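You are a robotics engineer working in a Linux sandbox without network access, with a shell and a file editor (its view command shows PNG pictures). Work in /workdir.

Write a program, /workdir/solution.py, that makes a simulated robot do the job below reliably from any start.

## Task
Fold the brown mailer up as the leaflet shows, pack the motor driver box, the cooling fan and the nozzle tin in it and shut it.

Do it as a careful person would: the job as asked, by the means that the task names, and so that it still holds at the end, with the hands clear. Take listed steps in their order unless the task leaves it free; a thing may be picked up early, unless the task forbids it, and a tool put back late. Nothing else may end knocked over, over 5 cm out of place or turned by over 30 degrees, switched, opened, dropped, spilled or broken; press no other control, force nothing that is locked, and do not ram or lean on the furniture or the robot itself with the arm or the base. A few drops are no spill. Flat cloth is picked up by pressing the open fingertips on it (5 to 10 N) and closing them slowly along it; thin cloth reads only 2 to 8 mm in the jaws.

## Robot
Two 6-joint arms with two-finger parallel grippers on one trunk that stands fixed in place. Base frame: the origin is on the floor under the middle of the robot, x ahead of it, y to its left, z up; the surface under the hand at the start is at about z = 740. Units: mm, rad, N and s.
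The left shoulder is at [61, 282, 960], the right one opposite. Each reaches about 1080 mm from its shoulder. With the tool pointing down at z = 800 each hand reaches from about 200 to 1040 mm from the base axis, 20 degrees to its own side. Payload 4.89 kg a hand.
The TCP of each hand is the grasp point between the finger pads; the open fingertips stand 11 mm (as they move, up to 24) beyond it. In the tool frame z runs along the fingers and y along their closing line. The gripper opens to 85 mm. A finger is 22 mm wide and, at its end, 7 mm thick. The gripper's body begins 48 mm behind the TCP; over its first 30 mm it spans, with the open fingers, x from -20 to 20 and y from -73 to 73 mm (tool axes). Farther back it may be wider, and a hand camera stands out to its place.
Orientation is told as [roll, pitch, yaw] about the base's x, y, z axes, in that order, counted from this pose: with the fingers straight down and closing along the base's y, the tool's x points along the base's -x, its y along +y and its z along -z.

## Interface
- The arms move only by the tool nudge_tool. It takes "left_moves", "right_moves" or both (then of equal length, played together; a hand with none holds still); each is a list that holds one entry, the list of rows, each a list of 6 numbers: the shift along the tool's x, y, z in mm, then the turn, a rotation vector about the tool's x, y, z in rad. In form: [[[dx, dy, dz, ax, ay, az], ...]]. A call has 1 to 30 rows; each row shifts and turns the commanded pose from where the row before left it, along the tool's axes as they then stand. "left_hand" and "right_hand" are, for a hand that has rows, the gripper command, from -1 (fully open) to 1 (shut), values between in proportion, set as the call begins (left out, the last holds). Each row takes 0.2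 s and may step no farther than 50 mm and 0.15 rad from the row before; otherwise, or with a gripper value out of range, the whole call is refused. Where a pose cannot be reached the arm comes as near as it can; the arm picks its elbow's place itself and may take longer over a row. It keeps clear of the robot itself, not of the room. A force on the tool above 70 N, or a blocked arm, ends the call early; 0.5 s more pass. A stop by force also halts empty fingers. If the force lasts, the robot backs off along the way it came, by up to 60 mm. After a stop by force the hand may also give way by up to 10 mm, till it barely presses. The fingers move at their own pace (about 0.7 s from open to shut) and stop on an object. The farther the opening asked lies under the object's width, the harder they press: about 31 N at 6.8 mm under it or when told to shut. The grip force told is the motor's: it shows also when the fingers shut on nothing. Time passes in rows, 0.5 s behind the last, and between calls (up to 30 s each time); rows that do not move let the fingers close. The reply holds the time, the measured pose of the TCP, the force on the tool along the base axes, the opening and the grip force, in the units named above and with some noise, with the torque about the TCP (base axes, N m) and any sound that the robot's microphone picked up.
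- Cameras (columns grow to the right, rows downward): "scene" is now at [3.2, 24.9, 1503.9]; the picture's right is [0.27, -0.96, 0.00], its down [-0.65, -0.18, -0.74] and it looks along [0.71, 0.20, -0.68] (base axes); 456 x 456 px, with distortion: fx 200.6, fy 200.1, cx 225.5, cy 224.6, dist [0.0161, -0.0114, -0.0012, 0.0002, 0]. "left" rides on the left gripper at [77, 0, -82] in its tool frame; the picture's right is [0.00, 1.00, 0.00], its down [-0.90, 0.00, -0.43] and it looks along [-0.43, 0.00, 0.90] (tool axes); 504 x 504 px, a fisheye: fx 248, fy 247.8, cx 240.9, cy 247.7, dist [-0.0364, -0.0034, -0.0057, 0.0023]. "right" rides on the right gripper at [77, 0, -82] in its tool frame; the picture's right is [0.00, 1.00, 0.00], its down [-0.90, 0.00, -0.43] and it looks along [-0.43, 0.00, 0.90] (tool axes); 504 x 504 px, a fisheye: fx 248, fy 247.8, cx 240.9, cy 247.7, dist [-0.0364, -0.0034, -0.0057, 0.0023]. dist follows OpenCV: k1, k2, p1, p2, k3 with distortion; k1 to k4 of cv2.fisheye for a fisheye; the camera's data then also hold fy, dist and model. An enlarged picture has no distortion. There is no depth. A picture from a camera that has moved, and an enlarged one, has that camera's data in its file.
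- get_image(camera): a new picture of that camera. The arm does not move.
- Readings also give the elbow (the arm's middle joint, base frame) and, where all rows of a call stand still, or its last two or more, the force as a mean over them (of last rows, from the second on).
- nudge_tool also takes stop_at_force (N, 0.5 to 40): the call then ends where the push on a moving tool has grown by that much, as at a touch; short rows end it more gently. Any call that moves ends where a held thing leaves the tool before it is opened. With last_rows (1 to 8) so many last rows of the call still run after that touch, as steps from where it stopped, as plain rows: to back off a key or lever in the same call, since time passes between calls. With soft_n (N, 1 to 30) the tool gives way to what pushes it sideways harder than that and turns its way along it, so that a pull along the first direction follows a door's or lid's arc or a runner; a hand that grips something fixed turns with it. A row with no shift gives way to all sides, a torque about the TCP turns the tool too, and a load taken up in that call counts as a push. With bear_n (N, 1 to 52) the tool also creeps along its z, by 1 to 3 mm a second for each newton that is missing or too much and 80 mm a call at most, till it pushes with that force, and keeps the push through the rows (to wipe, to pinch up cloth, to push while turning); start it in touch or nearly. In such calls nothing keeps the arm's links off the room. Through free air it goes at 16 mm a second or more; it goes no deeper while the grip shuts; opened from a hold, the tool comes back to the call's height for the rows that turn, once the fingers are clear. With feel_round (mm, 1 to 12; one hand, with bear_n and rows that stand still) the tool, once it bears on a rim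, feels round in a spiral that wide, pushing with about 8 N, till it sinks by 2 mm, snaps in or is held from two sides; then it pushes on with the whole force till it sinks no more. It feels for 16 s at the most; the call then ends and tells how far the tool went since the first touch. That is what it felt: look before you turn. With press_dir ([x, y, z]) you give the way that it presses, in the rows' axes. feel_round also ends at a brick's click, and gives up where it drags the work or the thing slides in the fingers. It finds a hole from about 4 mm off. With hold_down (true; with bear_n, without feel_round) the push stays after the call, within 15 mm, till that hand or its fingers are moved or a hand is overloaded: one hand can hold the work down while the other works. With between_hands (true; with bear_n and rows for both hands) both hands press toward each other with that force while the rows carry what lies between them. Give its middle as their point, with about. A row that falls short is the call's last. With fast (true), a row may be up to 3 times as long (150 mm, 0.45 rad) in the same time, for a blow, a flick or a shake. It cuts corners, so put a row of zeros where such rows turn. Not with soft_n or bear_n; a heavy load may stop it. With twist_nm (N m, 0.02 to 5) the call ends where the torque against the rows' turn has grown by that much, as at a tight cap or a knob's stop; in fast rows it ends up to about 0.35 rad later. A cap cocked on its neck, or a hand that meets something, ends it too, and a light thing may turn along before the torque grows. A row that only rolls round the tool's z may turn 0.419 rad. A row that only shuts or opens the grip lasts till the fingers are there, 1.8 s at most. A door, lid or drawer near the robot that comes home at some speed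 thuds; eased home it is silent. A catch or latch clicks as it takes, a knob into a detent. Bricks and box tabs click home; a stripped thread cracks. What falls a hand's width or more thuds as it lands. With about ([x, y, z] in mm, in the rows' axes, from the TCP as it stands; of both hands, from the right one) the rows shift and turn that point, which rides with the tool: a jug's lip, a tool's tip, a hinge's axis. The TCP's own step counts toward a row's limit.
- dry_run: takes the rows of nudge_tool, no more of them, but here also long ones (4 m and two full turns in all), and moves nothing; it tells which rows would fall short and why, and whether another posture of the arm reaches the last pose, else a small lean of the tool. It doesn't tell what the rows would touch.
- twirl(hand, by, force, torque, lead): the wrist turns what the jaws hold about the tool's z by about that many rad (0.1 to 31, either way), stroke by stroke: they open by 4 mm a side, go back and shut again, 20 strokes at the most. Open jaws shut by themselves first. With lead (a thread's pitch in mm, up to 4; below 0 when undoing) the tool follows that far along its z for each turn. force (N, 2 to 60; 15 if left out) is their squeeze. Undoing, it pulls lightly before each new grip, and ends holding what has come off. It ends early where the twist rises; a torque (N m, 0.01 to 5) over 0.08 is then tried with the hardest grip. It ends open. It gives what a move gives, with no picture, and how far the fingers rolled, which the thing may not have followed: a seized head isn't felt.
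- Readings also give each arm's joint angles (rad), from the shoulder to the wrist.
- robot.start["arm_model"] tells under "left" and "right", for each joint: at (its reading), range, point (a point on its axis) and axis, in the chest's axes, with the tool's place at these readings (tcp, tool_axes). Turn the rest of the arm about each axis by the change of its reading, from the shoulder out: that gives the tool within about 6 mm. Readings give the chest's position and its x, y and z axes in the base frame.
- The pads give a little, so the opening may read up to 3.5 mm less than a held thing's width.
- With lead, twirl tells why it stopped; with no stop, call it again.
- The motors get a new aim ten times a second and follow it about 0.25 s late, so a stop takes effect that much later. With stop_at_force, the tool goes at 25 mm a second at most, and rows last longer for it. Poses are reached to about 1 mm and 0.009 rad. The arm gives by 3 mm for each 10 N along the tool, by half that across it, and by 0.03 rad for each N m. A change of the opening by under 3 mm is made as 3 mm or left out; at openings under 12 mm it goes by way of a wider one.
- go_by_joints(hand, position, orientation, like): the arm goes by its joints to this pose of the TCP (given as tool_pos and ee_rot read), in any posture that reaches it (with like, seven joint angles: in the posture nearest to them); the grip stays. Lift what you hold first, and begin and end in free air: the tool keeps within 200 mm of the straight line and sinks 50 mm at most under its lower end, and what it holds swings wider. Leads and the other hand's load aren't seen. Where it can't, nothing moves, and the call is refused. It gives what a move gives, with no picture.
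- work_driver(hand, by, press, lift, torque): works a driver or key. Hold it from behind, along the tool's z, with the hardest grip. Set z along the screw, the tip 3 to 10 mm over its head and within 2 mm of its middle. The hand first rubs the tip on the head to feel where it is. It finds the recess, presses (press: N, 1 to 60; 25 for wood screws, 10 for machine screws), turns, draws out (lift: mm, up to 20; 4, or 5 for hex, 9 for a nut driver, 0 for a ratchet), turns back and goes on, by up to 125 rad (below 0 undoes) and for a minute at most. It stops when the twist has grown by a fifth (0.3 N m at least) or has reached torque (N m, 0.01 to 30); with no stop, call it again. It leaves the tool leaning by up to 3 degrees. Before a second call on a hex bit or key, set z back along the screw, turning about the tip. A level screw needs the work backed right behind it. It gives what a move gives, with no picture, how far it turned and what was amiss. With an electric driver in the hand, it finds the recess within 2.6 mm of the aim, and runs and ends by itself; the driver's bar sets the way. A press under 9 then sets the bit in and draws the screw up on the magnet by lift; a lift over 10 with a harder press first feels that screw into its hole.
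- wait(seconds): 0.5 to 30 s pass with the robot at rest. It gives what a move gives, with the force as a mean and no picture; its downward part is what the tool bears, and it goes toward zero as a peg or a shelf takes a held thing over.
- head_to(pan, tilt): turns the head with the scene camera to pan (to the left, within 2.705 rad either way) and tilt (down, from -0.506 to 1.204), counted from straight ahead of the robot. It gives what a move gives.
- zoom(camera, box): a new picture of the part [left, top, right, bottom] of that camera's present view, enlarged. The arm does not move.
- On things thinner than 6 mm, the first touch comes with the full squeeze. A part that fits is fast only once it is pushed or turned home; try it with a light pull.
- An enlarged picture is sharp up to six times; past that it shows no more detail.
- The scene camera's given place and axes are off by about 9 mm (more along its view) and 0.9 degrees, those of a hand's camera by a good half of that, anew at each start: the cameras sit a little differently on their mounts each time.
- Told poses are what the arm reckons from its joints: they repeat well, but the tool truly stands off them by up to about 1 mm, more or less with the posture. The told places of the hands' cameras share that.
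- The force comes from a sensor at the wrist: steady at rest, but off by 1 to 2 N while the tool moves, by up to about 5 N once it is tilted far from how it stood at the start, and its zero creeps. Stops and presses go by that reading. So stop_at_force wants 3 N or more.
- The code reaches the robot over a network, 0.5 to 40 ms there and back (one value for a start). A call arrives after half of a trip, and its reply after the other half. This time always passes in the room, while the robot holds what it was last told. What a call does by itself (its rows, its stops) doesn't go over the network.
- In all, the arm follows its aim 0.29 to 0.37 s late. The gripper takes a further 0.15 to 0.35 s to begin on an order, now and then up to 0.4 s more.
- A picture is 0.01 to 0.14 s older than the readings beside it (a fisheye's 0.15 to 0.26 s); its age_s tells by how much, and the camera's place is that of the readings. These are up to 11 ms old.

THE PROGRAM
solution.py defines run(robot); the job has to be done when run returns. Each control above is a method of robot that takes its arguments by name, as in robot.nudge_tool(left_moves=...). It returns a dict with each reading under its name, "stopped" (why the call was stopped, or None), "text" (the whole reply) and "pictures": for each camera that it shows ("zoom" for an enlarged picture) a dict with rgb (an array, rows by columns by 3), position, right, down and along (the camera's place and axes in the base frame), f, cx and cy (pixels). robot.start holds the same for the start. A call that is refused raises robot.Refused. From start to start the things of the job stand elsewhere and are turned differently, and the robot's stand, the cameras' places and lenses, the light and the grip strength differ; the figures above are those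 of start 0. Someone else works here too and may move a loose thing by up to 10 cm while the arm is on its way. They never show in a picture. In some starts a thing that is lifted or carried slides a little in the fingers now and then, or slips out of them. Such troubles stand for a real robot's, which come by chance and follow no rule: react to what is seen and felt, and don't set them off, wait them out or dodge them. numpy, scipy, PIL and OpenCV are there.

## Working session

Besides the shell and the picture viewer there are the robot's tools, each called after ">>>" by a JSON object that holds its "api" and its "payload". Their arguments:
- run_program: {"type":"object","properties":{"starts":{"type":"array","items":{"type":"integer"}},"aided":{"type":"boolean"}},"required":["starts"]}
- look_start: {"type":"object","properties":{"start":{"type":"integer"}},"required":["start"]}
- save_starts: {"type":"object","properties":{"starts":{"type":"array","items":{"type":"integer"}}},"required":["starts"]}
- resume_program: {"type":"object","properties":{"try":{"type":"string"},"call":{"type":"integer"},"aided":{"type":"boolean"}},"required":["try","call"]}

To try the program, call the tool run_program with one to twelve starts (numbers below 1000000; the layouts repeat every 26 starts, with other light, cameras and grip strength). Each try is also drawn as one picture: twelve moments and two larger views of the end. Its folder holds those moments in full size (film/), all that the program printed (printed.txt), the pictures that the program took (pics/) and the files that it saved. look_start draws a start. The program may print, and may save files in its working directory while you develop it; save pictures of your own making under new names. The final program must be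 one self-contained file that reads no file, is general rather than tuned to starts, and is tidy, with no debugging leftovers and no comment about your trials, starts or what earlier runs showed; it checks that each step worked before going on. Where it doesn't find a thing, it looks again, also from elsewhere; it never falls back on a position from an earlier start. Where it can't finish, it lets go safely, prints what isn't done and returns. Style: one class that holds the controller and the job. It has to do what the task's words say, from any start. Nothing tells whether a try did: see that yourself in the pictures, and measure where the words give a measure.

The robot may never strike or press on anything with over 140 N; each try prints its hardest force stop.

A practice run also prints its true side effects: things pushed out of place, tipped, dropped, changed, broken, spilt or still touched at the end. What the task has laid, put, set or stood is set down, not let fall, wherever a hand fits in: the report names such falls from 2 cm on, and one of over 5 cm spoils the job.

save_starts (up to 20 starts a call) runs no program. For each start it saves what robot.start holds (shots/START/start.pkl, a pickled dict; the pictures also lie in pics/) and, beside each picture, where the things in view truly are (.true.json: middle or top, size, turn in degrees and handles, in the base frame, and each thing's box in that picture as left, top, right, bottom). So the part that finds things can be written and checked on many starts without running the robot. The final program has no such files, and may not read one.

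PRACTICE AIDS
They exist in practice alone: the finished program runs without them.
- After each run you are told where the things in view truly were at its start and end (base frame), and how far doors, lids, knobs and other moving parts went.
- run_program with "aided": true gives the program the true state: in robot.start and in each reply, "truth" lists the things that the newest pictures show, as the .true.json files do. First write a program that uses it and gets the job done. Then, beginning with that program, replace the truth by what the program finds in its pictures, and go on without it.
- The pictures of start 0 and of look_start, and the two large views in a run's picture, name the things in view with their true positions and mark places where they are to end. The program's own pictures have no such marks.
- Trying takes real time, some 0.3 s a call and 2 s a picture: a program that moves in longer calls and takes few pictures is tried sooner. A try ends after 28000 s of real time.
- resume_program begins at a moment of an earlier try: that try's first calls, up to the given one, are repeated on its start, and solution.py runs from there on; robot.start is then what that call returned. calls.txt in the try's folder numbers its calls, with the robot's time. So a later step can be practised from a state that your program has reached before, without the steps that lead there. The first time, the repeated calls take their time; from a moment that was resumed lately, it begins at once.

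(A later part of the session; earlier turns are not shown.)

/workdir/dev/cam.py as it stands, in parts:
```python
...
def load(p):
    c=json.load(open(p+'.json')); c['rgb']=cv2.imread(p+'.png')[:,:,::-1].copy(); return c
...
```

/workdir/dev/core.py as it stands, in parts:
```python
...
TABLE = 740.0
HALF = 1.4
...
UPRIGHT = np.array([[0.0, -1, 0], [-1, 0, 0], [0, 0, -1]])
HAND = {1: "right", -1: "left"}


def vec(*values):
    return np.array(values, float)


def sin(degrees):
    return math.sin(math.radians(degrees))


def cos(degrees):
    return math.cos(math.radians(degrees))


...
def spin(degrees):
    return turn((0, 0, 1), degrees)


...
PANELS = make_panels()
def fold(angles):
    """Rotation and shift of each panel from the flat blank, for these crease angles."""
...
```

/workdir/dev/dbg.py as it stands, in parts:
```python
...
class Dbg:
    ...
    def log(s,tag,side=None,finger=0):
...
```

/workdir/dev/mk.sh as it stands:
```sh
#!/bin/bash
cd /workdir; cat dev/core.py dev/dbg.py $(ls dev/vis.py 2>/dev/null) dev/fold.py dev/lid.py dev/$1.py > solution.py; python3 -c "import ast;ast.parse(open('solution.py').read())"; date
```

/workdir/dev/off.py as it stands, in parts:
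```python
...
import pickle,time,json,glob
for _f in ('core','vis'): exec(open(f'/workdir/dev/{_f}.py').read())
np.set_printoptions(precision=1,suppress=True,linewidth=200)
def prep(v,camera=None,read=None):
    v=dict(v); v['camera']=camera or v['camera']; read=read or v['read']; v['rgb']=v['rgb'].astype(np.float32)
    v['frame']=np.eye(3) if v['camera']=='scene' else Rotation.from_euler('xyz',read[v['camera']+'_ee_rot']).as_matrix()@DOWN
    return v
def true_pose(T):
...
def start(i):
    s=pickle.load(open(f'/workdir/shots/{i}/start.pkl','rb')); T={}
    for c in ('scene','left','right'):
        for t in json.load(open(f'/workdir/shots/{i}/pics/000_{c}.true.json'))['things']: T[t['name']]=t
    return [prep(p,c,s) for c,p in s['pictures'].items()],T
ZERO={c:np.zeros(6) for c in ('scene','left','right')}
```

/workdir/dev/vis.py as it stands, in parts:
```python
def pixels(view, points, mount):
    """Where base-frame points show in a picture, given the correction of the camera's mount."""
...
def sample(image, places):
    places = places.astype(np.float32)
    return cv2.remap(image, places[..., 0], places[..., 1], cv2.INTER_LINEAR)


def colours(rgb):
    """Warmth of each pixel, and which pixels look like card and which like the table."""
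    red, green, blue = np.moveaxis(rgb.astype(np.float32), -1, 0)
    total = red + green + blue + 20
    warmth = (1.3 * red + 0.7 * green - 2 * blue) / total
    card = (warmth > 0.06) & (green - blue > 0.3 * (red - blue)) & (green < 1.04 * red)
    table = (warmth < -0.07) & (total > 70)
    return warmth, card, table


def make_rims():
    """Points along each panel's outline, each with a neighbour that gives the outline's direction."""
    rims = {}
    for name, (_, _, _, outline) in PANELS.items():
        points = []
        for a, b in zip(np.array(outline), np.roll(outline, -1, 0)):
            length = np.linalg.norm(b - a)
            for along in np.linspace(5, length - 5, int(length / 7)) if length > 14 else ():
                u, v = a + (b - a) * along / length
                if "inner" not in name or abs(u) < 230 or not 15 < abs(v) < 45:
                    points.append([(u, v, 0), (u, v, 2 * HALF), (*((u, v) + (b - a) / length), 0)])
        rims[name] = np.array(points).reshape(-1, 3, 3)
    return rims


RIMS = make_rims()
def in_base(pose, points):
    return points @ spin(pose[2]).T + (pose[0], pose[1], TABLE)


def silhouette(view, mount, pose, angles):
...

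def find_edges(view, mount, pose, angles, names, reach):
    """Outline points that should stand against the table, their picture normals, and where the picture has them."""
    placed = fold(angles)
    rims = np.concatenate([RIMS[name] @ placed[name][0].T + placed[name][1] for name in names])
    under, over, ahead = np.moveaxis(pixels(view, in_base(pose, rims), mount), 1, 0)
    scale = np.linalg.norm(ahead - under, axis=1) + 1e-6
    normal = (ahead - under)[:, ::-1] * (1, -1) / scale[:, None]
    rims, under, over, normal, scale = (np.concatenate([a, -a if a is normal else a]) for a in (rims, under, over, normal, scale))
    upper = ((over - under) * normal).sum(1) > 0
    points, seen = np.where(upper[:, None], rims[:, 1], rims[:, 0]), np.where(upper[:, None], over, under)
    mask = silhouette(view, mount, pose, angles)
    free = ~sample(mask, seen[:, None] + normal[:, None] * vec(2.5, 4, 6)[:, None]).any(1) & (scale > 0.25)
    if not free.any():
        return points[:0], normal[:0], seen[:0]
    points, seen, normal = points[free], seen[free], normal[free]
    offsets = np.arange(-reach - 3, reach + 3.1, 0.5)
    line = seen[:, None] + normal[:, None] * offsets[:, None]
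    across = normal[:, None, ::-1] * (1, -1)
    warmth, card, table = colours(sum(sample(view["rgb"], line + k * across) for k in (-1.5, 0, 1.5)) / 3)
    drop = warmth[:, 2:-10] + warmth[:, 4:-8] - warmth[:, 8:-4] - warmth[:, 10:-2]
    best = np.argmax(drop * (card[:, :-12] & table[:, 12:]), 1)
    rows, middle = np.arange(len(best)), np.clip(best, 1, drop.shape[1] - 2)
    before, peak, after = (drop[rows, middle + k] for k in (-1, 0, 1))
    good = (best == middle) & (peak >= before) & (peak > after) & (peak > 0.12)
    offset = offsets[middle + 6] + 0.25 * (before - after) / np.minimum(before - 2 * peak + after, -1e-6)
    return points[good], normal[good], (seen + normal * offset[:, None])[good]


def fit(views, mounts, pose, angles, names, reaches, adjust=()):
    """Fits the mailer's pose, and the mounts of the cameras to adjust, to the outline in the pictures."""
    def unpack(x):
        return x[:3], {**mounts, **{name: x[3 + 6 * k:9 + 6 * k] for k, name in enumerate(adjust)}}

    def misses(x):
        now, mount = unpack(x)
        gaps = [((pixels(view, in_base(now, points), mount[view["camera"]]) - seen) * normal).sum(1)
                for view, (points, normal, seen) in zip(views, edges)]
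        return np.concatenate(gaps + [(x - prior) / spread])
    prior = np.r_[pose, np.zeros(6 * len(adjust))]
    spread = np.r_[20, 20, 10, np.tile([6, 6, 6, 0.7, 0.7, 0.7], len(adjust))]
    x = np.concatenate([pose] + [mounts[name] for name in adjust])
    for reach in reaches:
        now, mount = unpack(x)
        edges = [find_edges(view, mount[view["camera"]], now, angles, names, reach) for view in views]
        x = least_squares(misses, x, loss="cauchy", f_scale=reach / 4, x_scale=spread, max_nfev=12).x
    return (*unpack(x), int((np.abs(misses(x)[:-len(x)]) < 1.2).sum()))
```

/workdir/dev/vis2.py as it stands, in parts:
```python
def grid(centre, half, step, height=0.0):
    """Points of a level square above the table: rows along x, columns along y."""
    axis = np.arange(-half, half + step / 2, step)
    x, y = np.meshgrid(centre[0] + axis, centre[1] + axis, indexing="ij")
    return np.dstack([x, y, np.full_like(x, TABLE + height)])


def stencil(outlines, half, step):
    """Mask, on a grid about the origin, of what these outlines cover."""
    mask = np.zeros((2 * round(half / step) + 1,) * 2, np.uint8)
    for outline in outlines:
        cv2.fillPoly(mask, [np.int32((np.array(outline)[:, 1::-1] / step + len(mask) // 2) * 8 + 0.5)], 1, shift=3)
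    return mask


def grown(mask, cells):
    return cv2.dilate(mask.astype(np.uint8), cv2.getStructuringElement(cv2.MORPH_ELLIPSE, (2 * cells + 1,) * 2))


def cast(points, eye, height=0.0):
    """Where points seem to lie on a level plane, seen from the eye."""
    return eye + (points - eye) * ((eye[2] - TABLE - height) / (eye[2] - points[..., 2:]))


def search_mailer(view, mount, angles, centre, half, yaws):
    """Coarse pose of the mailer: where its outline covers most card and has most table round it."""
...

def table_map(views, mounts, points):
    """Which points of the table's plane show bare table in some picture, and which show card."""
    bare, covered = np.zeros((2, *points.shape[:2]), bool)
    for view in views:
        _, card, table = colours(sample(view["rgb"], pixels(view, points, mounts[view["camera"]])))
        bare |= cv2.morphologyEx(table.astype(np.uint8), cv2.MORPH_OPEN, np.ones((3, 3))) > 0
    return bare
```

View /tmp/a.png

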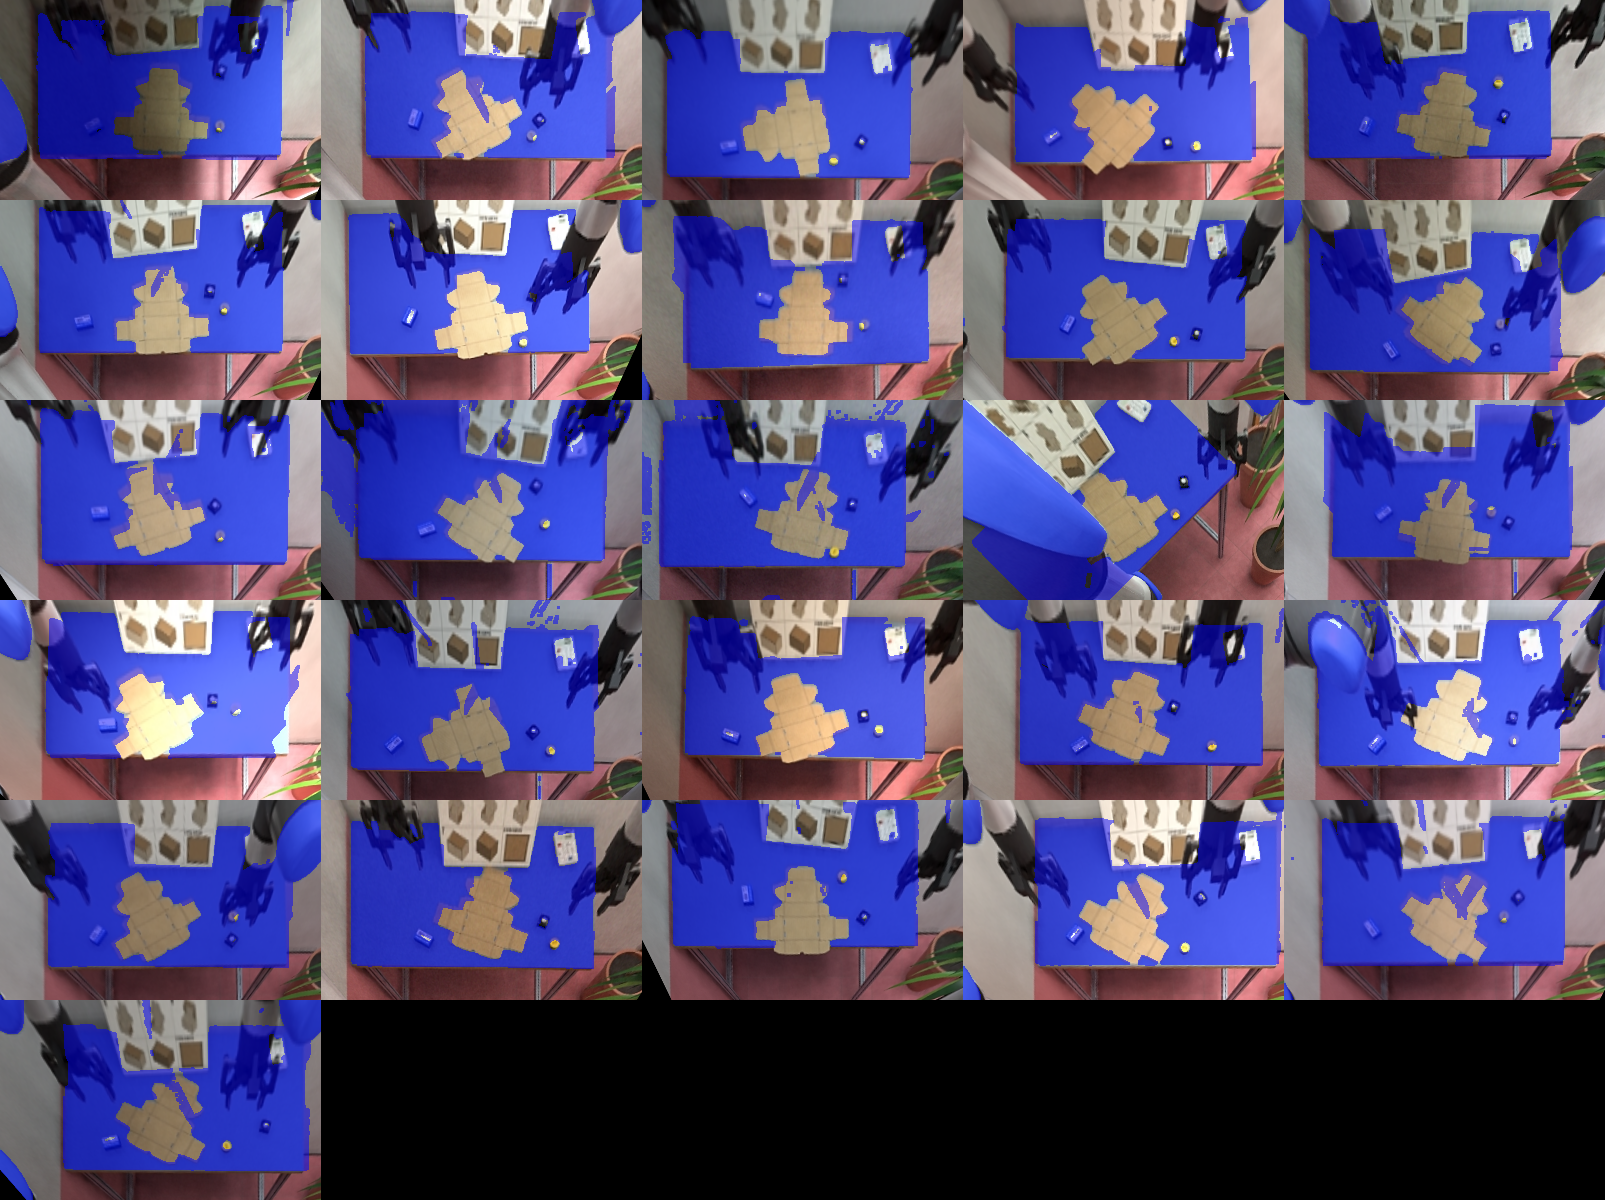

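```bash
cd /workdir && python3 - <<'E'
s=open('dev/vis.py').read()
i=s.index('def fit(')
s=s[:i]+'''def solve(views, edges, mounts, pose, angles, free=(), adjust=(), slack=1.0):
    """Fits the mailer's pose, the free crease angles and the mounts to adjust to outline points in the pictures."""
    def unpack(x):
        mount = dict(zip(adjust, x[3 + len(free):].reshape(-1, 6)))
        return x[:3], {**angles, **dict(zip(free, x[3:]))}, {**mounts, **mount}

    def misses(x):
        now, bent, mount = unpack(x)
        rots, shifts = map(np.array, zip(*fold(bent).values()))
        gaps = []
        for view, (panel, points, normal, seen) in zip(views, edges):
            points = np.einsum("nij,nj->ni", rots[panel], points) + shifts[panel]
            gaps.append(((pixels(view, in_base(now, points), mount[view["camera"]]) - seen) * normal).sum(1))
        return np.concatenate(gaps + [(x - prior) / spread])
    prior = np.r_[pose, [angles.get(name, 0.0) for name in free], np.zeros(6 * len(adjust))]
    spread = np.r_[8 * slack, 8 * slack, 3 * slack, np.full(len(free), 4 * slack), np.tile([8, 8, 8, 1, 1, 1], len(adjust))]
    x = np.concatenate([prior[:3 + len(free)]] + [mounts[name] for name in adjust])
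    x = least_squares(misses, x, loss="cauchy", f_scale=slack, x_scale=spread, max_nfev=30).x
    return (*unpack(x), int((np.abs(misses(x)[:-len(x)]) < 1.2).sum()))


def fit(views, mounts, pose, angles, free=(), adjust=(), reaches=(8, 4, 3)):
    for reach in reaches:
        edges = [find_edges(view, mounts[view["camera"]], pose, angles, reach) for view in views]
        pose, angles, mounts, count = solve(views, edges, mounts, pose, angles, free, adjust, reach / 4)
    return pose, angles, mounts, count
'''
s=s.replace('''def make_rims():
    """Points along each panel's outline, each with a neighbour that gives the outline's direction."""
    rims = {}
    for name, (_, _, _, outline) in PANELS.items():
        points = []
''','''def make_rims():
    """Points along the panels' outlines: the panel's number, both faces, and a neighbour that gives the direction."""
    numbers, points = [], []
    for number, (name, (_, _, _, outline)) in enumerate(PANELS.items()):
''').replace('''                    points.append([(u, v, 0), (u, v, 2 * HALF), (*((u, v) + (b - a) / length), 0)])
        rims[name] = np.array(points).reshape(-1, 3, 3)
    return rims
''','''                    numbers.append(number)
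                    points.append([(u, v, 0), (u, v, 2 * HALF), (*((u, v) + (b - a) / length), 0)])
    return np.array(numbers), np.array(points)
''')
a=s.index('def find_edges'); b=s.index('    offsets = np.arange(-reach')
s=s[:a]+'''def find_edges(view, mount, pose, angles, reach):
    """Outline points that stand against the table: panel, flat place, normal in the picture and place seen."""
    panel, rims = RIMS
    rots, shifts = map(np.array, zip(*fold(angles).values()))
    placed = np.einsum("nij,nkj->nki", rots[panel], rims) + shifts[panel, None]
    under, over, ahead = np.moveaxis(pixels(view, in_base(pose, placed), mount), 1, 0)
    scale = np.linalg.norm(ahead - under, axis=1) + 1e-6
    normal = (ahead - under)[:, ::-1] * (1, -1) / scale[:, None]
    normal = np.concatenate([normal, -normal])
    panel, rims, under, over, scale = (np.concatenate([a, a]) for a in (panel, rims, under, over, scale))
    upper = ((over - under) * normal).sum(1) > 0
    points, seen = np.where(upper[:, None], rims[:, 1], rims[:, 0]), np.where(upper[:, None], over, under)
    mask = silhouette(view, mount, pose, angles)
    free = ~sample(mask, seen[:, None] + normal[:, None] * vec(2.5, 4, 6)[:, None]).any(1) & (scale > 0.25)
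'''+s[b:]
s=s.replace("& (peak > 0.12)","& (peak > 0.12) & free").replace("return points[good], normal[good]","return panel[good], points[good], normal[good]")
s=s.replace("    drop = warmth[:, 2:-10] + warmth[:, 4:-8] - warmth[:, 8:-4] - warmth[:, 10:-2]\n    best = np.argmax(drop * (card[:, :-12] & table[:, 12:]), 1)","    drop = warmth[:, 2:-10] + warmth[:, 4:-8] - warmth[:, 8:-4] - warmth[:, 10:-2]\n    best = np.argmax(drop * (card[:, :-12] & table[:, 12:]), 1)")
open('dev/vis.py','w').write(s)
s=open('dev/vis2.py').read()
s=s[:s.index('def table_map')]+'''def bare_table(views, mounts, points):
    """Which points of the table's plane show as bare table in some picture."""
    bare = np.zeros(points.shape[:2], np.uint8)
    for view in views:
        table = colours(sample(view["rgb"], pixels(view, points, mounts[view["camera"]])))[2]
        bare |= cv2.morphologyEx(table.astype(np.uint8), cv2.MORPH_OPEN, np.ones((3, 3)))
    return bare


def table_frame(places):
    """The table's heading, its front edge along that heading and its right end across it, from places on it."""
    def rise(values):
        counts = np.bincount(np.int32((values + 2000) / 5), minlength=800)
        steps = np.convolve(counts, [1, 1, 1, 1, -1, -1, -1, -1], "same")
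        return steps.max(), 5.0 * np.argmax(steps) - 2000
    heading = max(np.arange(-70, 70.1, 1), key=lambda a: rise(places @ (cos(a), sin(a)))[0])
    depth, across = (places @ spin(heading)[:2, :2]).T
    edge = rise(depth)[1]
    return heading, edge, rise(across[(depth > edge) & (depth < edge + 300)])[1]


def item_outline(name, yaw):
    length, width, _ = ITEMS[name]
    if name == TIN:
        return np.array([(width / 2 * cos(a), width / 2 * sin(a), 0) for a in range(0, 360, 15)])
    return np.array([(i * length / 2, j * width / 2, 0) for i, j in ((1, 1), (-1, 1), (-1, -1), (1, -1))]) @ spin(yaw).T


def search_item(name, view, mount, mailer, centre, half, step, lift=0.0):
    """Best fit of an item's outline and colours near a place: score, middle and heading."""
    top, margin = ITEMS[name][2] + lift, 66
    points = grid(centre, half + margin, step, top)
    places = pixels(view, points, mount)
    rgb = sample(view["rgb"], places)
    warmth, card, table = colours(rgb)
    if table.sum() < 50:
        return 0.0, vec(*centre[:2]), 0.0
    light = rgb.sum(2) + 1

    def around(values):
        small = cv2.resize(np.dstack([values * table, table]).astype(np.float32), None, fx=step / 12, fy=step / 12, interpolation=cv2.INTER_AREA)
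        weighed = cv2.resize(cv2.GaussianBlur(small, (0, 0), 5), values.shape[::-1])
        return (weighed[..., 0] + 1e-3 * np.median(values[table])) / (weighed[..., 1] + 1e-3)

    def ramp(values, low, high):
        return np.clip((values - low) / (high - low), 0, 1)
    usual, shade = around(warmth), light / around(light)
    own = sample(mailer, places).astype(np.float32)
    warm = ramp(warmth, usual / 2, usual / 2 + 0.15) * ramp(shade, 0.4, 0.6)
    dark = ramp(shade, 0.62, 0.38) * ramp(warmth - usual, -0.1, 0.05)
    pale = ramp(warmth / usual, 0.65, 0.35) * ramp(shade, 0.8, 1.0)
    blue = ramp(usual - warmth, 0.08, 0.22)
    foreign = np.maximum.reduce([warm * (1 - own), dark, pale * (1 - own), blue])
    hue = ramp(warmth, 0.08, 0.2)
    mark = {TIN: hue * warm * (1 - own), FAN: np.maximum(dark, 0.5 * foreign * (1 - hue)) * (1 - blue), DRIVER: foreign * (1 - hue) * (1 - 0.7 * dark)}[name]
    best = (-np.inf, None, None)
    middle = vec(*centre[:2], TABLE)
    for yaw in np.arange(0, {TIN: 1, FAN: 90, DRIVER: 180}[name], 3 * step):
        outline = item_outline(name, yaw) + middle
        seen = np.concatenate([cast(outline + (0, 0, z), view["position"], top) for z in (lift, top)]) - middle
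        shape = stencil([cv2.convexHull(seen[:, :2].astype(np.float32))[:, 0]], margin, step)
        ring = grown(shape, round(9 / step)) - shape
        inside, outside = (cv2.matchTemplate(a.astype(np.float32), (b / b.sum()).astype(np.float32), cv2.TM_CCORR) for a, b in ((mark, shape), (foreign, ring)))
        scores = inside - outside
        row, column = np.unravel_index(np.argmax(scores), scores.shape)
        if scores[row, column] > best[0]:
            best = (float(scores[row, column]), points[row + len(shape) // 2, column + len(shape) // 2, :2], yaw)
    return best
'''
open('dev/vis2.py','w').write(s)
s=open('dev/core.py').read()
s=s.replace('HAND = {1: "right", -1: "left"}\n','HAND = {1: "right", -1: "left"}\nDRIVER, FAN, TIN = "motor driver box", "cooling fan", "nozzle tin"\nITEMS = {DRIVER: (82, 50, 17), FAN: (50, 50, 16), TIN: (45, 45, 16)}\n')
open('dev/core.py','w').write(s)
E
sed -i "s/for _f in ('core','vis')/for _f in ('core','vis','vis2')/" dev/off.py
cat > /tmp/s.py <<'E'
exec(open('/workdir/dev/off.py').read())
out={}
for i in range(26):
    V,T=start(i); tp=true_pose(T); M=dict(ZERO); t=time.time(); o=''
    for v in V:
        c=v['camera']
        s,p=search_mailer(v,ZERO[c],{},tp,50,tp[2]+np.arange(-6,7,3))
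        p,_,_,n=fit([v],ZERO,p,{},reaches=(6,3,3))
        e=find_edges(v,ZERO[c],p,{},3)
        x=least_squares(lambda m:np.r_[((pixels(v,in_base(tp,e[1]),m)-e[3])*e[2]).sum(1),m/(8,8,8,1,1,1)],np.zeros(6),loss='soft_l1').x; M[c]=x
    P=grid(tp,800,5); B=bare_table(V,M,P); tf=table_frame(P[B>0][:,:2])
    out[i]=(tf,tp,{n:(T[n]['centre'],T[n]['yaw']) for n in ITEMS},B,P[0,0])
    for n in ITEMS:
        r=[]
        for v in V:
            m=grown(silhouette(v,M[v['camera']],tp,{}),1)
            s,xy,yaw=search_item(n,v,M[v['camera']],m,tp,540,4)
            d=np.linalg.norm(xy-T[n]['centre'][:2]); r.append(f"{s:.2f}"+('!' if d>15 else ' '))
        o+=' | '+' '.join(r)
    print(i,np.array(tf),o,f'{time.time()-t:.1f}')
pickle.dump(out,open('/tmp/tables.pkl','wb'))
E
python3 /tmp/s.py
```

```text
0 [   0.  580. -485.]  | 0.50! 0.51! 0.67  | 0.45! 0.49  0.56! | 0.54! 0.68  0.50  0.7
1 [   0.  625. -610.]  | 0.55! 0.54  0.63  | 0.50! 0.50  0.48! | 0.52! 0.63  0.42  0.7
2 [   0.  575. -565.]  | 0.53! 0.56  0.56! | 0.44! 0.55! 0.49! | 0.52  0.66  0.57  0.8
3 [   1.  565. -465.]  | 0.42! 0.54! 0.56  | 0.45! 0.52  0.48  | 0.50! 0.63  0.40! 1.0
4 [   0.  575. -510.]  | 0.57  0.54! 0.36  | 0.48! 0.51  0.48  | 0.37  0.64  0.20! 0.7
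5 [   0.  625. -580.]  | 0.57  0.59! 0.65  | 0.49! 0.43  0.50! | 0.51! 0.59  0.50  0.9
6 [   1.  625. -620.]  | 0.50  0.58! 0.23! | 0.42! 0.48! 0.50! | 0.39  0.22  0.31  0.7
7 [   1.  570. -600.]  | 0.53! 0.65  0.66  | 0.47! 0.40! 0.52  | 0.41! 0.51  0.50  0.8
8 [   0.  620. -610.]  | 0.50  0.60! 0.60  | 0.48! 0.50! 0.52! | 0.60  0.67  0.59  0.7
9 [   0.  570. -505.]  | 0.54! 0.50  0.61  | 0.46! 0.55  0.44! | 0.38! 0.58  0.47  0.8
10 [   0.  570. -560.]  | 0.58  0.64  0.58  | 0.45! 0.50  0.46  | 0.58  0.65  0.53  0.7
11 [   0.  625. -610.]  | 0.39! 0.58  0.53  | 0.53! 0.47  0.55! | 0.48  0.64  0.34  0.7
12 [   0.  570. -570.]  | 0.51! 0.60  0.58  | 0.43! 0.47  0.47! | 0.42  0.66  0.65  0.7
13 [  45.  575. -665.]  | 0.45! 0.29! 0.63  | 0.44  0.38! 0.46! | 0.66  0.61  0.62  0.7
14 [   0.  620. -625.]  | 0.38! 0.68! 0.49! | 0.49! 0.48  0.42  | 0.54  0.72  0.64  0.7
15 [   0.  625. -450.]  | 0.60! 0.64  0.60  | 0.45! 0.38! 0.47! | 0.16! 0.24! 0.31! 0.7
16 [  -1.  625. -595.]  | 0.52! 0.39! 0.57  | 0.42! 0.47! 0.46! | 0.57  0.62  0.49  0.7
17 [  -1.  615. -595.]  | 0.63  0.48! 0.58  | 0.53! 0.49  0.54  | 0.52! 0.61  0.52  0.7
18 [   0.  575. -565.]  | 0.48  0.60  0.62  | 0.43! 0.52  0.56! | 0.57  0.62  0.47  0.6
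19 [   0.  575. -580.]  | 0.52! 0.50  0.41! | 0.44! 0.42! 0.46! | 0.11! 0.10! 0.12! 0.6
20 [   0.  575. -505.]  | 0.53! 0.48  0.54  | 0.45! 0.51! 0.47  | 0.35! 0.56  0.46  0.6
21 [   0.  575. -605.]  | 0.58! 0.56  0.58  | 0.51! 0.49  0.47  | 0.61  0.64  0.13! 0.7
22 [   0.  625. -610.]  | 0.61  0.57  0.55  | 0.45! 0.50! 0.55  | 0.46! 0.64  0.59  0.7
23 [   0.  570. -560.]  | 0.48  0.57! 0.50  | 0.42  0.52  0.49! | 0.54  0.62  0.57  0.7
24 [   0.  575. -515.]  | 0.48! 0.54! 0.55  | 0.43! 0.47  0.46! | 0.48! 0.60  0.54  0.7
25 [   0.  565. -455.]  | 0.57  0.58  0.68  | 0.44! 0.49! 0.52! | 0.57  0.65  0.63  0.7
```

```bash
cd /workdir && cat > /tmp/m.py <<'E'
exec(open('/workdir/dev/off.py').read())
rows=[]
for n,c in ((DRIVER,'left'),(FAN,'right'),(TIN,'right'),(TIN,'scene')):
    ims=[]
    for i in range(26):
        V,T=start(i); v=[v for v in V if v['camera']==c][0]
        ims.append(sample(v['rgb'],pixels(v,grid(T[n]['centre'],60,1,16),ZERO[c]))[::-1,::-1])
    rows+=[np.hstack(ims[:13]),np.hstack(ims[13:])]
cv2.imwrite('/tmp/a.png',np.uint8(np.vstack(rows))[:,:,::-1])
E
python3 /tmp/m.py
```

```text
(no output)
```

View /tmp/a.png

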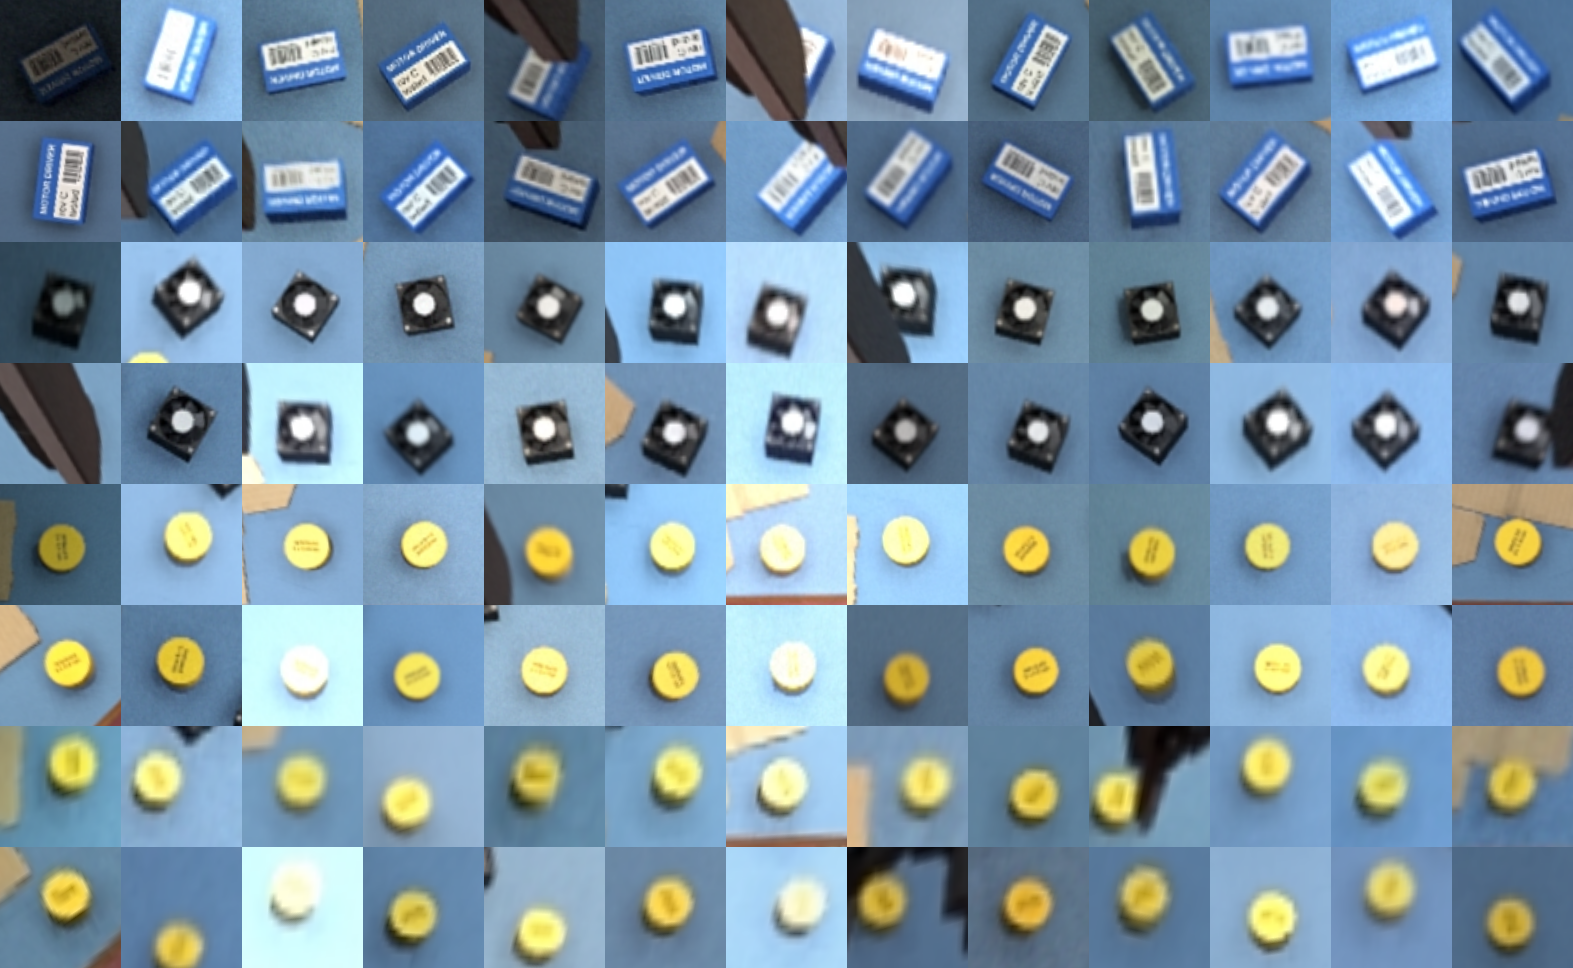

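```bash
cd /workdir && cat > /tmp/m.py <<'E'
exec(open('/workdir/dev/off.py').read())
TB=pickle.load(open('/tmp/tables.pkl','rb')); R=[]
for i in range(26):
    V,T=start(i); tp=true_pose(T)
    for v in V:
        P=grid(tp,330,5); px=pixels(v,P,ZERO['scene']); rgb=sample(v['rgb'],px); w,c,t=colours(rgb)
        m=sample(silhouette(v,ZERO['scene'],tp,{}),px); ins=cv2.erode(m,np.ones((11,11)))>0; out=(grown(m,14)>grown(m,7))&(P[...,0]>TB[i][0][1]+40)&(P[...,0]<1000)
        L=rgb.sum(2)
        R.append((np.percentile(w[out],70),np.percentile(w[ins],40),i,v['camera'],np.median(rgb[out],0),np.median(rgb[ins],0),t[out].mean(),c[ins].mean()))
np.set_printoptions(precision=0)
for key in (lambda r:-r[0],lambda r:r[1],lambda r:r[4].sum(),lambda r:r[7]):
    for r in sorted(R,key=key)[:6]: print(f'{r[0]:.2f} {r[1]:.2f}',*r[2:6],f'{r[6]:.2f} {r[7]:.2f}')
    print()
ims=[]
for n in ITEMS:
  for s in (12,13):
    v=[prep(v) for v in pickle.load(open(f'runs/041_start{s}/views.pkl','rb')) if v['tag']==n][0]; t=v['truth'][n]
    P=(grid((0,0),55,0.4,ITEMS[n][2]))@spin(t['yaw']).T+(*t['centre'][:2],0)
    im=np.uint8(sample(v['rgb'],pixels(v,P,ZERO['scene']))).copy()
    for k in range(-50,51,10): q=int((k+55)/0.4); cv2.line(im,(q,0),(q,8 if k else 20),(255,0,0)); cv2.line(im,(0,q),(8 if k else 20,q),(255,0,0))
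    ims.append(im)
cv2.imwrite('/tmp/a.png',np.hstack(ims)[:,:,::-1])
E
python3 /tmp/m.py
```

```text
0.06 0.25 13 left [ 99. 125. 143.] [172. 143. 107.] 0.46 0.93
0.03 0.24 13 right [123. 160. 190.] [207. 176. 132.] 0.64 1.00
-0.08 0.16 15 scene [186. 227. 254.] [255. 253. 193.] 0.87 1.00
-0.08 0.14 15 right [135. 175. 211.] [255. 252. 199.] 0.85 0.96
-0.13 0.07 19 right [149. 199. 249.] [253. 247. 208.] 0.86 0.55
-0.13 0.17 6 left [164. 196. 230.] [255. 243. 185.] 0.80 0.92

-0.13 0.07 19 right [149. 199. 249.] [253. 247. 208.] 0.86 0.55
-0.14 0.10 19 left [137. 184. 228.] [243. 230. 193.] 0.87 0.80
-0.33 0.13 11 scene [ 84. 123. 165.] [169. 158. 133.] 0.99 1.00
-0.08 0.14 15 right [135. 175. 211.] [255. 252. 199.] 0.85 0.96
-0.24 0.14 11 left [131. 182. 237.] [248. 229. 192.] 0.97 0.98
-0.19 0.14 19 scene [134. 175. 220.] [244. 223. 186.] 0.83 0.98

-0.20 0.23 0 right [21. 29. 35.] [54. 46. 32.] 0.91 0.81
-0.18 0.23 0 left [33. 42. 49.] [76. 67. 47.] 0.92 0.93
-0.19 0.22 0 scene [40. 53. 61.] [94. 85. 61.] 0.94 1.00
-0.20 0.26 9 right [ 65.  87. 101.] [131. 110.  77.] 0.79 0.80
-0.27 0.22 25 scene [ 69.  92. 118.] [134. 114.  88.] 0.98 1.00
-0.22 0.25 4 left [ 73.  95. 115.] [136. 113.  82.] 0.86 0.89

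-0.13 0.07 19 right [149. 199. 249.] [253. 247. 208.] 0.86 0.55
-0.23 0.16 20 right [ 80. 103. 127.] [137. 113.  84.] 0.98 0.62
-0.23 0.20 1 right [143. 183. 223.] [225. 193. 151.] 1.00 0.70
-0.22 0.22 23 left [109. 139. 168.] [196. 164. 126.] 0.95 0.73
-0.25 0.22 21 right [ 94. 124. 154.] [167. 143. 108.] 0.93 0.74
-0.28 0.20 25 right [ 81. 106. 139.] [149. 127. 100.] 0.99 0.74
```

View /tmp/a.png

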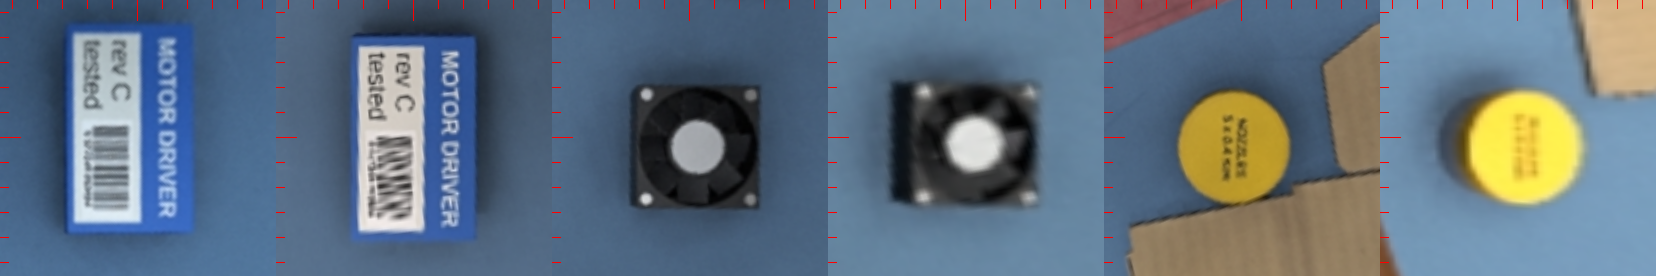

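```bash
cd /workdir && python3 - <<'E'
s=open('dev/vis.py').read()
s=s.replace("(warmth > 0.06)","(warmth > 0.025)").replace("(warmth < -0.07) & (total > 70)","(warmth < -0.055) & (total > 65)").replace("(peak > 0.12)","(peak > 0.1)")
open('dev/vis.py','w').write(s)
s=open('dev/vis2.py').read()
s=s[:s.index('def item_outline')]+'''def disc(radius):
    return np.array([(radius * cos(a), radius * sin(a), 0) for a in range(0, 360, 15)])


def oblong(left, right, near, far):
    return np.array([(left, near, 0), (right, near, 0), (right, far, 0), (left, far, 0)], float)


LOOKS = {
    DRIVER: (360, oblong(-41, 41, -25, 25), -0.5, [(oblong(-38, 38, -22, 4), 0.7), (oblong(-35, 35, 11, 18), 0.1)]),
    FAN: (90, oblong(-25, 25, -25, 25), -1.0, [(disc(10.5), 0.5)]),
    TIN: (1, disc(22.5), 1.0, []),
}


def search_item(name, view, mount, mailer, centre, half, step, lift=0.0):
    """Best match of an item's looks near a place, with the mailer masked out: score, middle and heading."""
    period, outline, body, marks = LOOKS[name]
    top, margin, middle = ITEMS[name][2] + lift, 64, vec(*centre[:2], TABLE)
    points = grid(centre, half + margin, step, top)
    places = pixels(view, points, mount)
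    blur = 0.4 * step * view["f"] / np.linalg.norm(middle - view["position"])
    rgb = sample(cv2.GaussianBlur(view["rgb"], (0, 0), blur), places)
    own = sample(mailer, places) > 0
    warmth, card, table = colours(rgb)
    own &= (warmth < 0.45) & card
    own = grown(own, math.ceil(3 / step)) > 0
    if (table & ~own).sum() < 50:
        return 0.0, middle[:2], 0.0
    values = warmth if name == TIN else np.log(rgb[..., 0] + 10)
    known = (table & ~own).astype(np.float32)
    spread = cv2.blur(np.dstack([values * known, known]), (round(130 / step),) * 2)
    values = np.where(own, 0, values - (spread[..., 0] + 1e-3 * np.median(values[known > 0])) / (spread[..., 1] + 1e-3))
    values, ground = values.astype(np.float32), (table | own).astype(np.float32)
    floor = 0.03 if name == TIN else 0.1
    best = (-np.inf, None, None)
    for yaw in np.arange(0, period, 3 * step):
        rim = outline @ spin(yaw).T + middle
        seen = np.concatenate([cast(rim + (0, 0, z), view["position"], top) for z in (lift + 4 * (name == TIN), top)]) - middle
        shape = stencil([cv2.convexHull(seen[:, :2].astype(np.float32))[:, 0]], margin, step)
        pattern = body * shape.astype(np.float32)
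        for mark, level in marks:
            pattern[stencil([mark @ spin(yaw).T], margin, step) > 0] = level
        window = grown(shape, round(12 / step)).astype(np.float32)
        ring = window - grown(shape, math.ceil(3 / step))
        match, power, clear = (cv2.matchTemplate(a, (b / b.sum() if b is not pattern else b / window.sum()).astype(np.float32), cv2.TM_CCORR)
                               for a, b in ((values, pattern), (values ** 2, window), (ground, ring)))
        scores = match / np.sqrt((power + floor ** 2) * (pattern ** 2).sum() / window.sum()) * np.minimum(1, clear / 0.8)
        row, column = np.unravel_index(np.argmax(scores), scores.shape)
        if scores[row, column] > best[0]:
            best = (float(scores[row, column]), points[row + len(shape) // 2, column + len(shape) // 2, :2], yaw)
    return best
'''
open('dev/vis2.py','w').write(s)
E
sed -i 's/s,xy,yaw=search_item(n,v,M\[v\[.camera.\]\],m,tp,540,4)/s,xy,yaw=search_item(n,v,M[v["camera"]],m,tp,540,4)/' /tmp/s.py; python3 /tmp/s.py | cut -c1-200 | sed 's/\[.*\]//'
```

```text
0   | 0.75! 0.67  0.80  | 0.65! 0.65  0.67  | 0.94! 0.91  0.95  1.7
1   | 0.71! 0.74  0.73  | 0.75! 0.69  0.73  | 0.93! 0.91  0.92  1.2
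2   | 0.78  0.75  0.76  | 0.70  0.73  0.72  | 0.93  0.90  0.93  1.0
3   | 0.74! 0.71  0.69  | 0.75! 0.74  0.63  | 0.93! 0.89  0.87! 0.9
4   | 0.76  0.58! 0.56  | 0.72  0.70  0.69  | 0.93! 0.90  0.89! 1.2
5   | 0.77  0.76  0.74  | 0.75! 0.67  0.78  | 0.93! 0.89  0.94  1.2
6   | 0.71  0.73! 0.51! | 0.59  0.73  0.72  | 0.93  0.89  0.92  1.5
7   | 0.79! 0.73  0.74  | 0.69! 0.55! 0.77  | 0.93! 0.87  0.93  1.6
8   | 0.79  0.77! 0.80  | 0.74  0.68  0.49! | 0.94  0.89  0.93  1.2
9   | 0.79! 0.73  0.80  | 0.76! 0.68  0.63  | 0.84! 0.90  0.93  1.0
10   | 0.80  0.80  0.82  | 0.72  0.70  0.72  | 0.93  0.91  0.93  1.6
11   | 0.76! 0.74  0.80  | 0.73  0.69  0.70  | 0.93  0.91  0.92  1.5
12   | 0.74  0.73  0.72  | 0.71  0.67  0.74  | 0.81! 0.85  0.88  1.6
13   | 0.56! 0.52! 0.75  | 0.74  0.58! 0.50! | 0.94  0.87  0.93  1.5
14   | 0.75! 0.75! 0.75  | 0.72  0.61  0.69  | 0.94  0.91  0.95  1.6
15   | 0.75! 0.78  0.74  | 0.74! 0.67  0.68  | 0.80! 0.75! 0.91  1.0
16   | 0.77! 0.61! 0.73  | 0.72  0.68  0.74  | 0.93  0.86  0.93  0.9
17   | 0.75  0.55! 0.76  | 0.80! 0.72  0.77  | 0.93! 0.88  0.93  1.5
18   | 0.74  0.76  0.75  | 0.75  0.72  0.74  | 0.93  0.90  0.91  1.5
19   | 0.74  0.75  0.65  | 0.72  0.66! 0.71  | 0.91! 0.79  0.89  1.6
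20   | 0.80! 0.76  0.78  | 0.70! 0.64  0.68  | 0.79! 0.89  0.91  1.2
21   | 0.76! 0.78  0.83  | 0.74  0.69  0.71  | 0.94  0.87  0.86! 1.0
22   | 0.76  0.81  0.75  | 0.72  0.67  0.74  | 0.92  0.91  0.94  1.1
23   | 0.77  0.72! 0.71  | 0.71  0.68  0.64  | 0.93  0.89  0.93  0.9
24   | 0.75  0.70  0.73  | 0.71! 0.69  0.67  | 0.93! 0.90  0.94  1.2
25   | 0.77  0.77  0.79  | 0.67! 0.66  0.64  | 0.92  0.89  0.93  1.5
```

```bash
cd /workdir && cat > /tmp/s.py <<'E'
exec(open('/workdir/dev/off.py').read())
FP={n:[] for n in ITEMS}; D={n:[] for n in ITEMS}
for i in range(26):
    V,T=start(i); tp=true_pose(T); M=dict(ZERO)
    for v in V:
        c=v['camera']
        s,p=search_mailer(v,ZERO[c],{},tp,50,tp[2]+np.arange(-6,7,3))
        p,_,_,k=fit([v],ZERO,p,{},reaches=(6,3,3))
        e=find_edges(v,ZERO[c],p,{},3)
        x=least_squares(lambda m:np.r_[((pixels(v,in_base(tp,e[1]),m)-e[3])*e[2]).sum(1),m/(8,8,8,1,1,1)],np.zeros(6),loss='soft_l1').x; M[c]=x
        m=grown(silhouette(v,x,tp,{}),1)
        for n in ITEMS:
            s,xy,yaw=search_item(n,v,x,m,tp,540,4); d=xy-T[n]['centre'][:2]
            if np.linalg.norm(d)>60: FP[n].append((round(s,2),i,c,*(xy).round()))
            else: D[n].append((np.linalg.norm(d).round(),i,c,k,round(s,2)))
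            w=dict(v); w['rgb']=v['rgb'].copy(); q=pixels(v,disc(55)+T[n]['centre'],x); r=pixels(v,disc(65)+T[n]['centre'],x)
            cv2.fillPoly(w['rgb'],[np.int32(q)],np.median(sample(v['rgb'],r[None])[0],0).tolist())
            s,xy,yaw=search_item(n,w,x,m,tp,540,4)
            if np.linalg.norm(xy-T[n]['centre'][:2])>70: FP[n].append((round(s,2),i,c,*(xy).round()))
for n in ITEMS:
    print(n,'FP',[tuple(map(str,f)) for f in sorted(set(FP[n]))[::-1][:7]]); print('  err',[tuple(map(str,f)) for f in sorted(D[n])[::-1][:9]])
E
python3 /tmp/s.py | tr -d "'"
```

```text
motor driver box FP [(0.67, 22, scene, 1168.0, -509.0), (0.64, 22, right, 1148.0, -513.0), (0.62, 12, scene, 1106.0, -464.0), (0.62, 4, scene, 1122.0, -405.0), (0.61, 19, right, 820.0, -489.0), (0.61, 16, right, 1146.0, -518.0), (0.61, 2, right, 1044.0, -547.0)]
  err [(34.0, 1, scene, 0, 0.71), (31.0, 9, scene, 0, 0.79), (30.0, 3, scene, 0, 0.74), (29.0, 17, right, 121, 0.55), (29.0, 7, scene, 0, 0.79), (29.0, 4, right, 129, 0.58), (22.0, 11, scene, 0, 0.76), (21.0, 0, scene, 0, 0.75), (20.0, 15, scene, 0, 0.75)]
cooling fan FP [(0.72, 16, scene, 1042.0, -498.0), (0.7, 11, scene, 1224.0, -410.0), (0.7, 9, scene, 875.0, -263.0), (0.7, 5, scene, 1055.0, -376.0), (0.69, 14, scene, 1092.0, -309.0), (0.69, 12, scene, 1010.0, -464.0), (0.69, 10, scene, 1205.0, -247.0)]
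  err [(37.0, 13, right, 121, 0.58), (35.0, 9, scene, 0, 0.76), (27.0, 17, scene, 0, 0.8), (27.0, 1, scene, 0, 0.75), (23.0, 20, scene, 0, 0.7), (23.0, 3, scene, 0, 0.75), (22.0, 24, scene, 0, 0.71), (21.0, 15, scene, 0, 0.74), (20.0, 25, scene, 0, 0.67)]
nozzle tin FP [(0.89, 18, left, 837.0, -119.0), (0.89, 4, right, 758.0, -269.0), (0.89, 4, left, 758.0, -269.0), (0.89, 1, right, 801.0, -259.0), (0.88, 23, left, 899.0, -170.0), (0.88, 22, left, 756.0, -341.0), (0.88, 20, left, 694.0, -223.0)]
  err [(33.0, 9, scene, 0, 0.84), (29.0, 1, scene, 0, 0.93), (29.0, 0, scene, 0, 0.94), (25.0, 15, scene, 0, 0.8), (24.0, 24, scene, 0, 0.93), (24.0, 3, scene, 0, 0.93), (23.0, 17, scene, 0, 0.93), (18.0, 7, scene, 0, 0.93), (18.0, 5, scene, 0, 0.93)]
```

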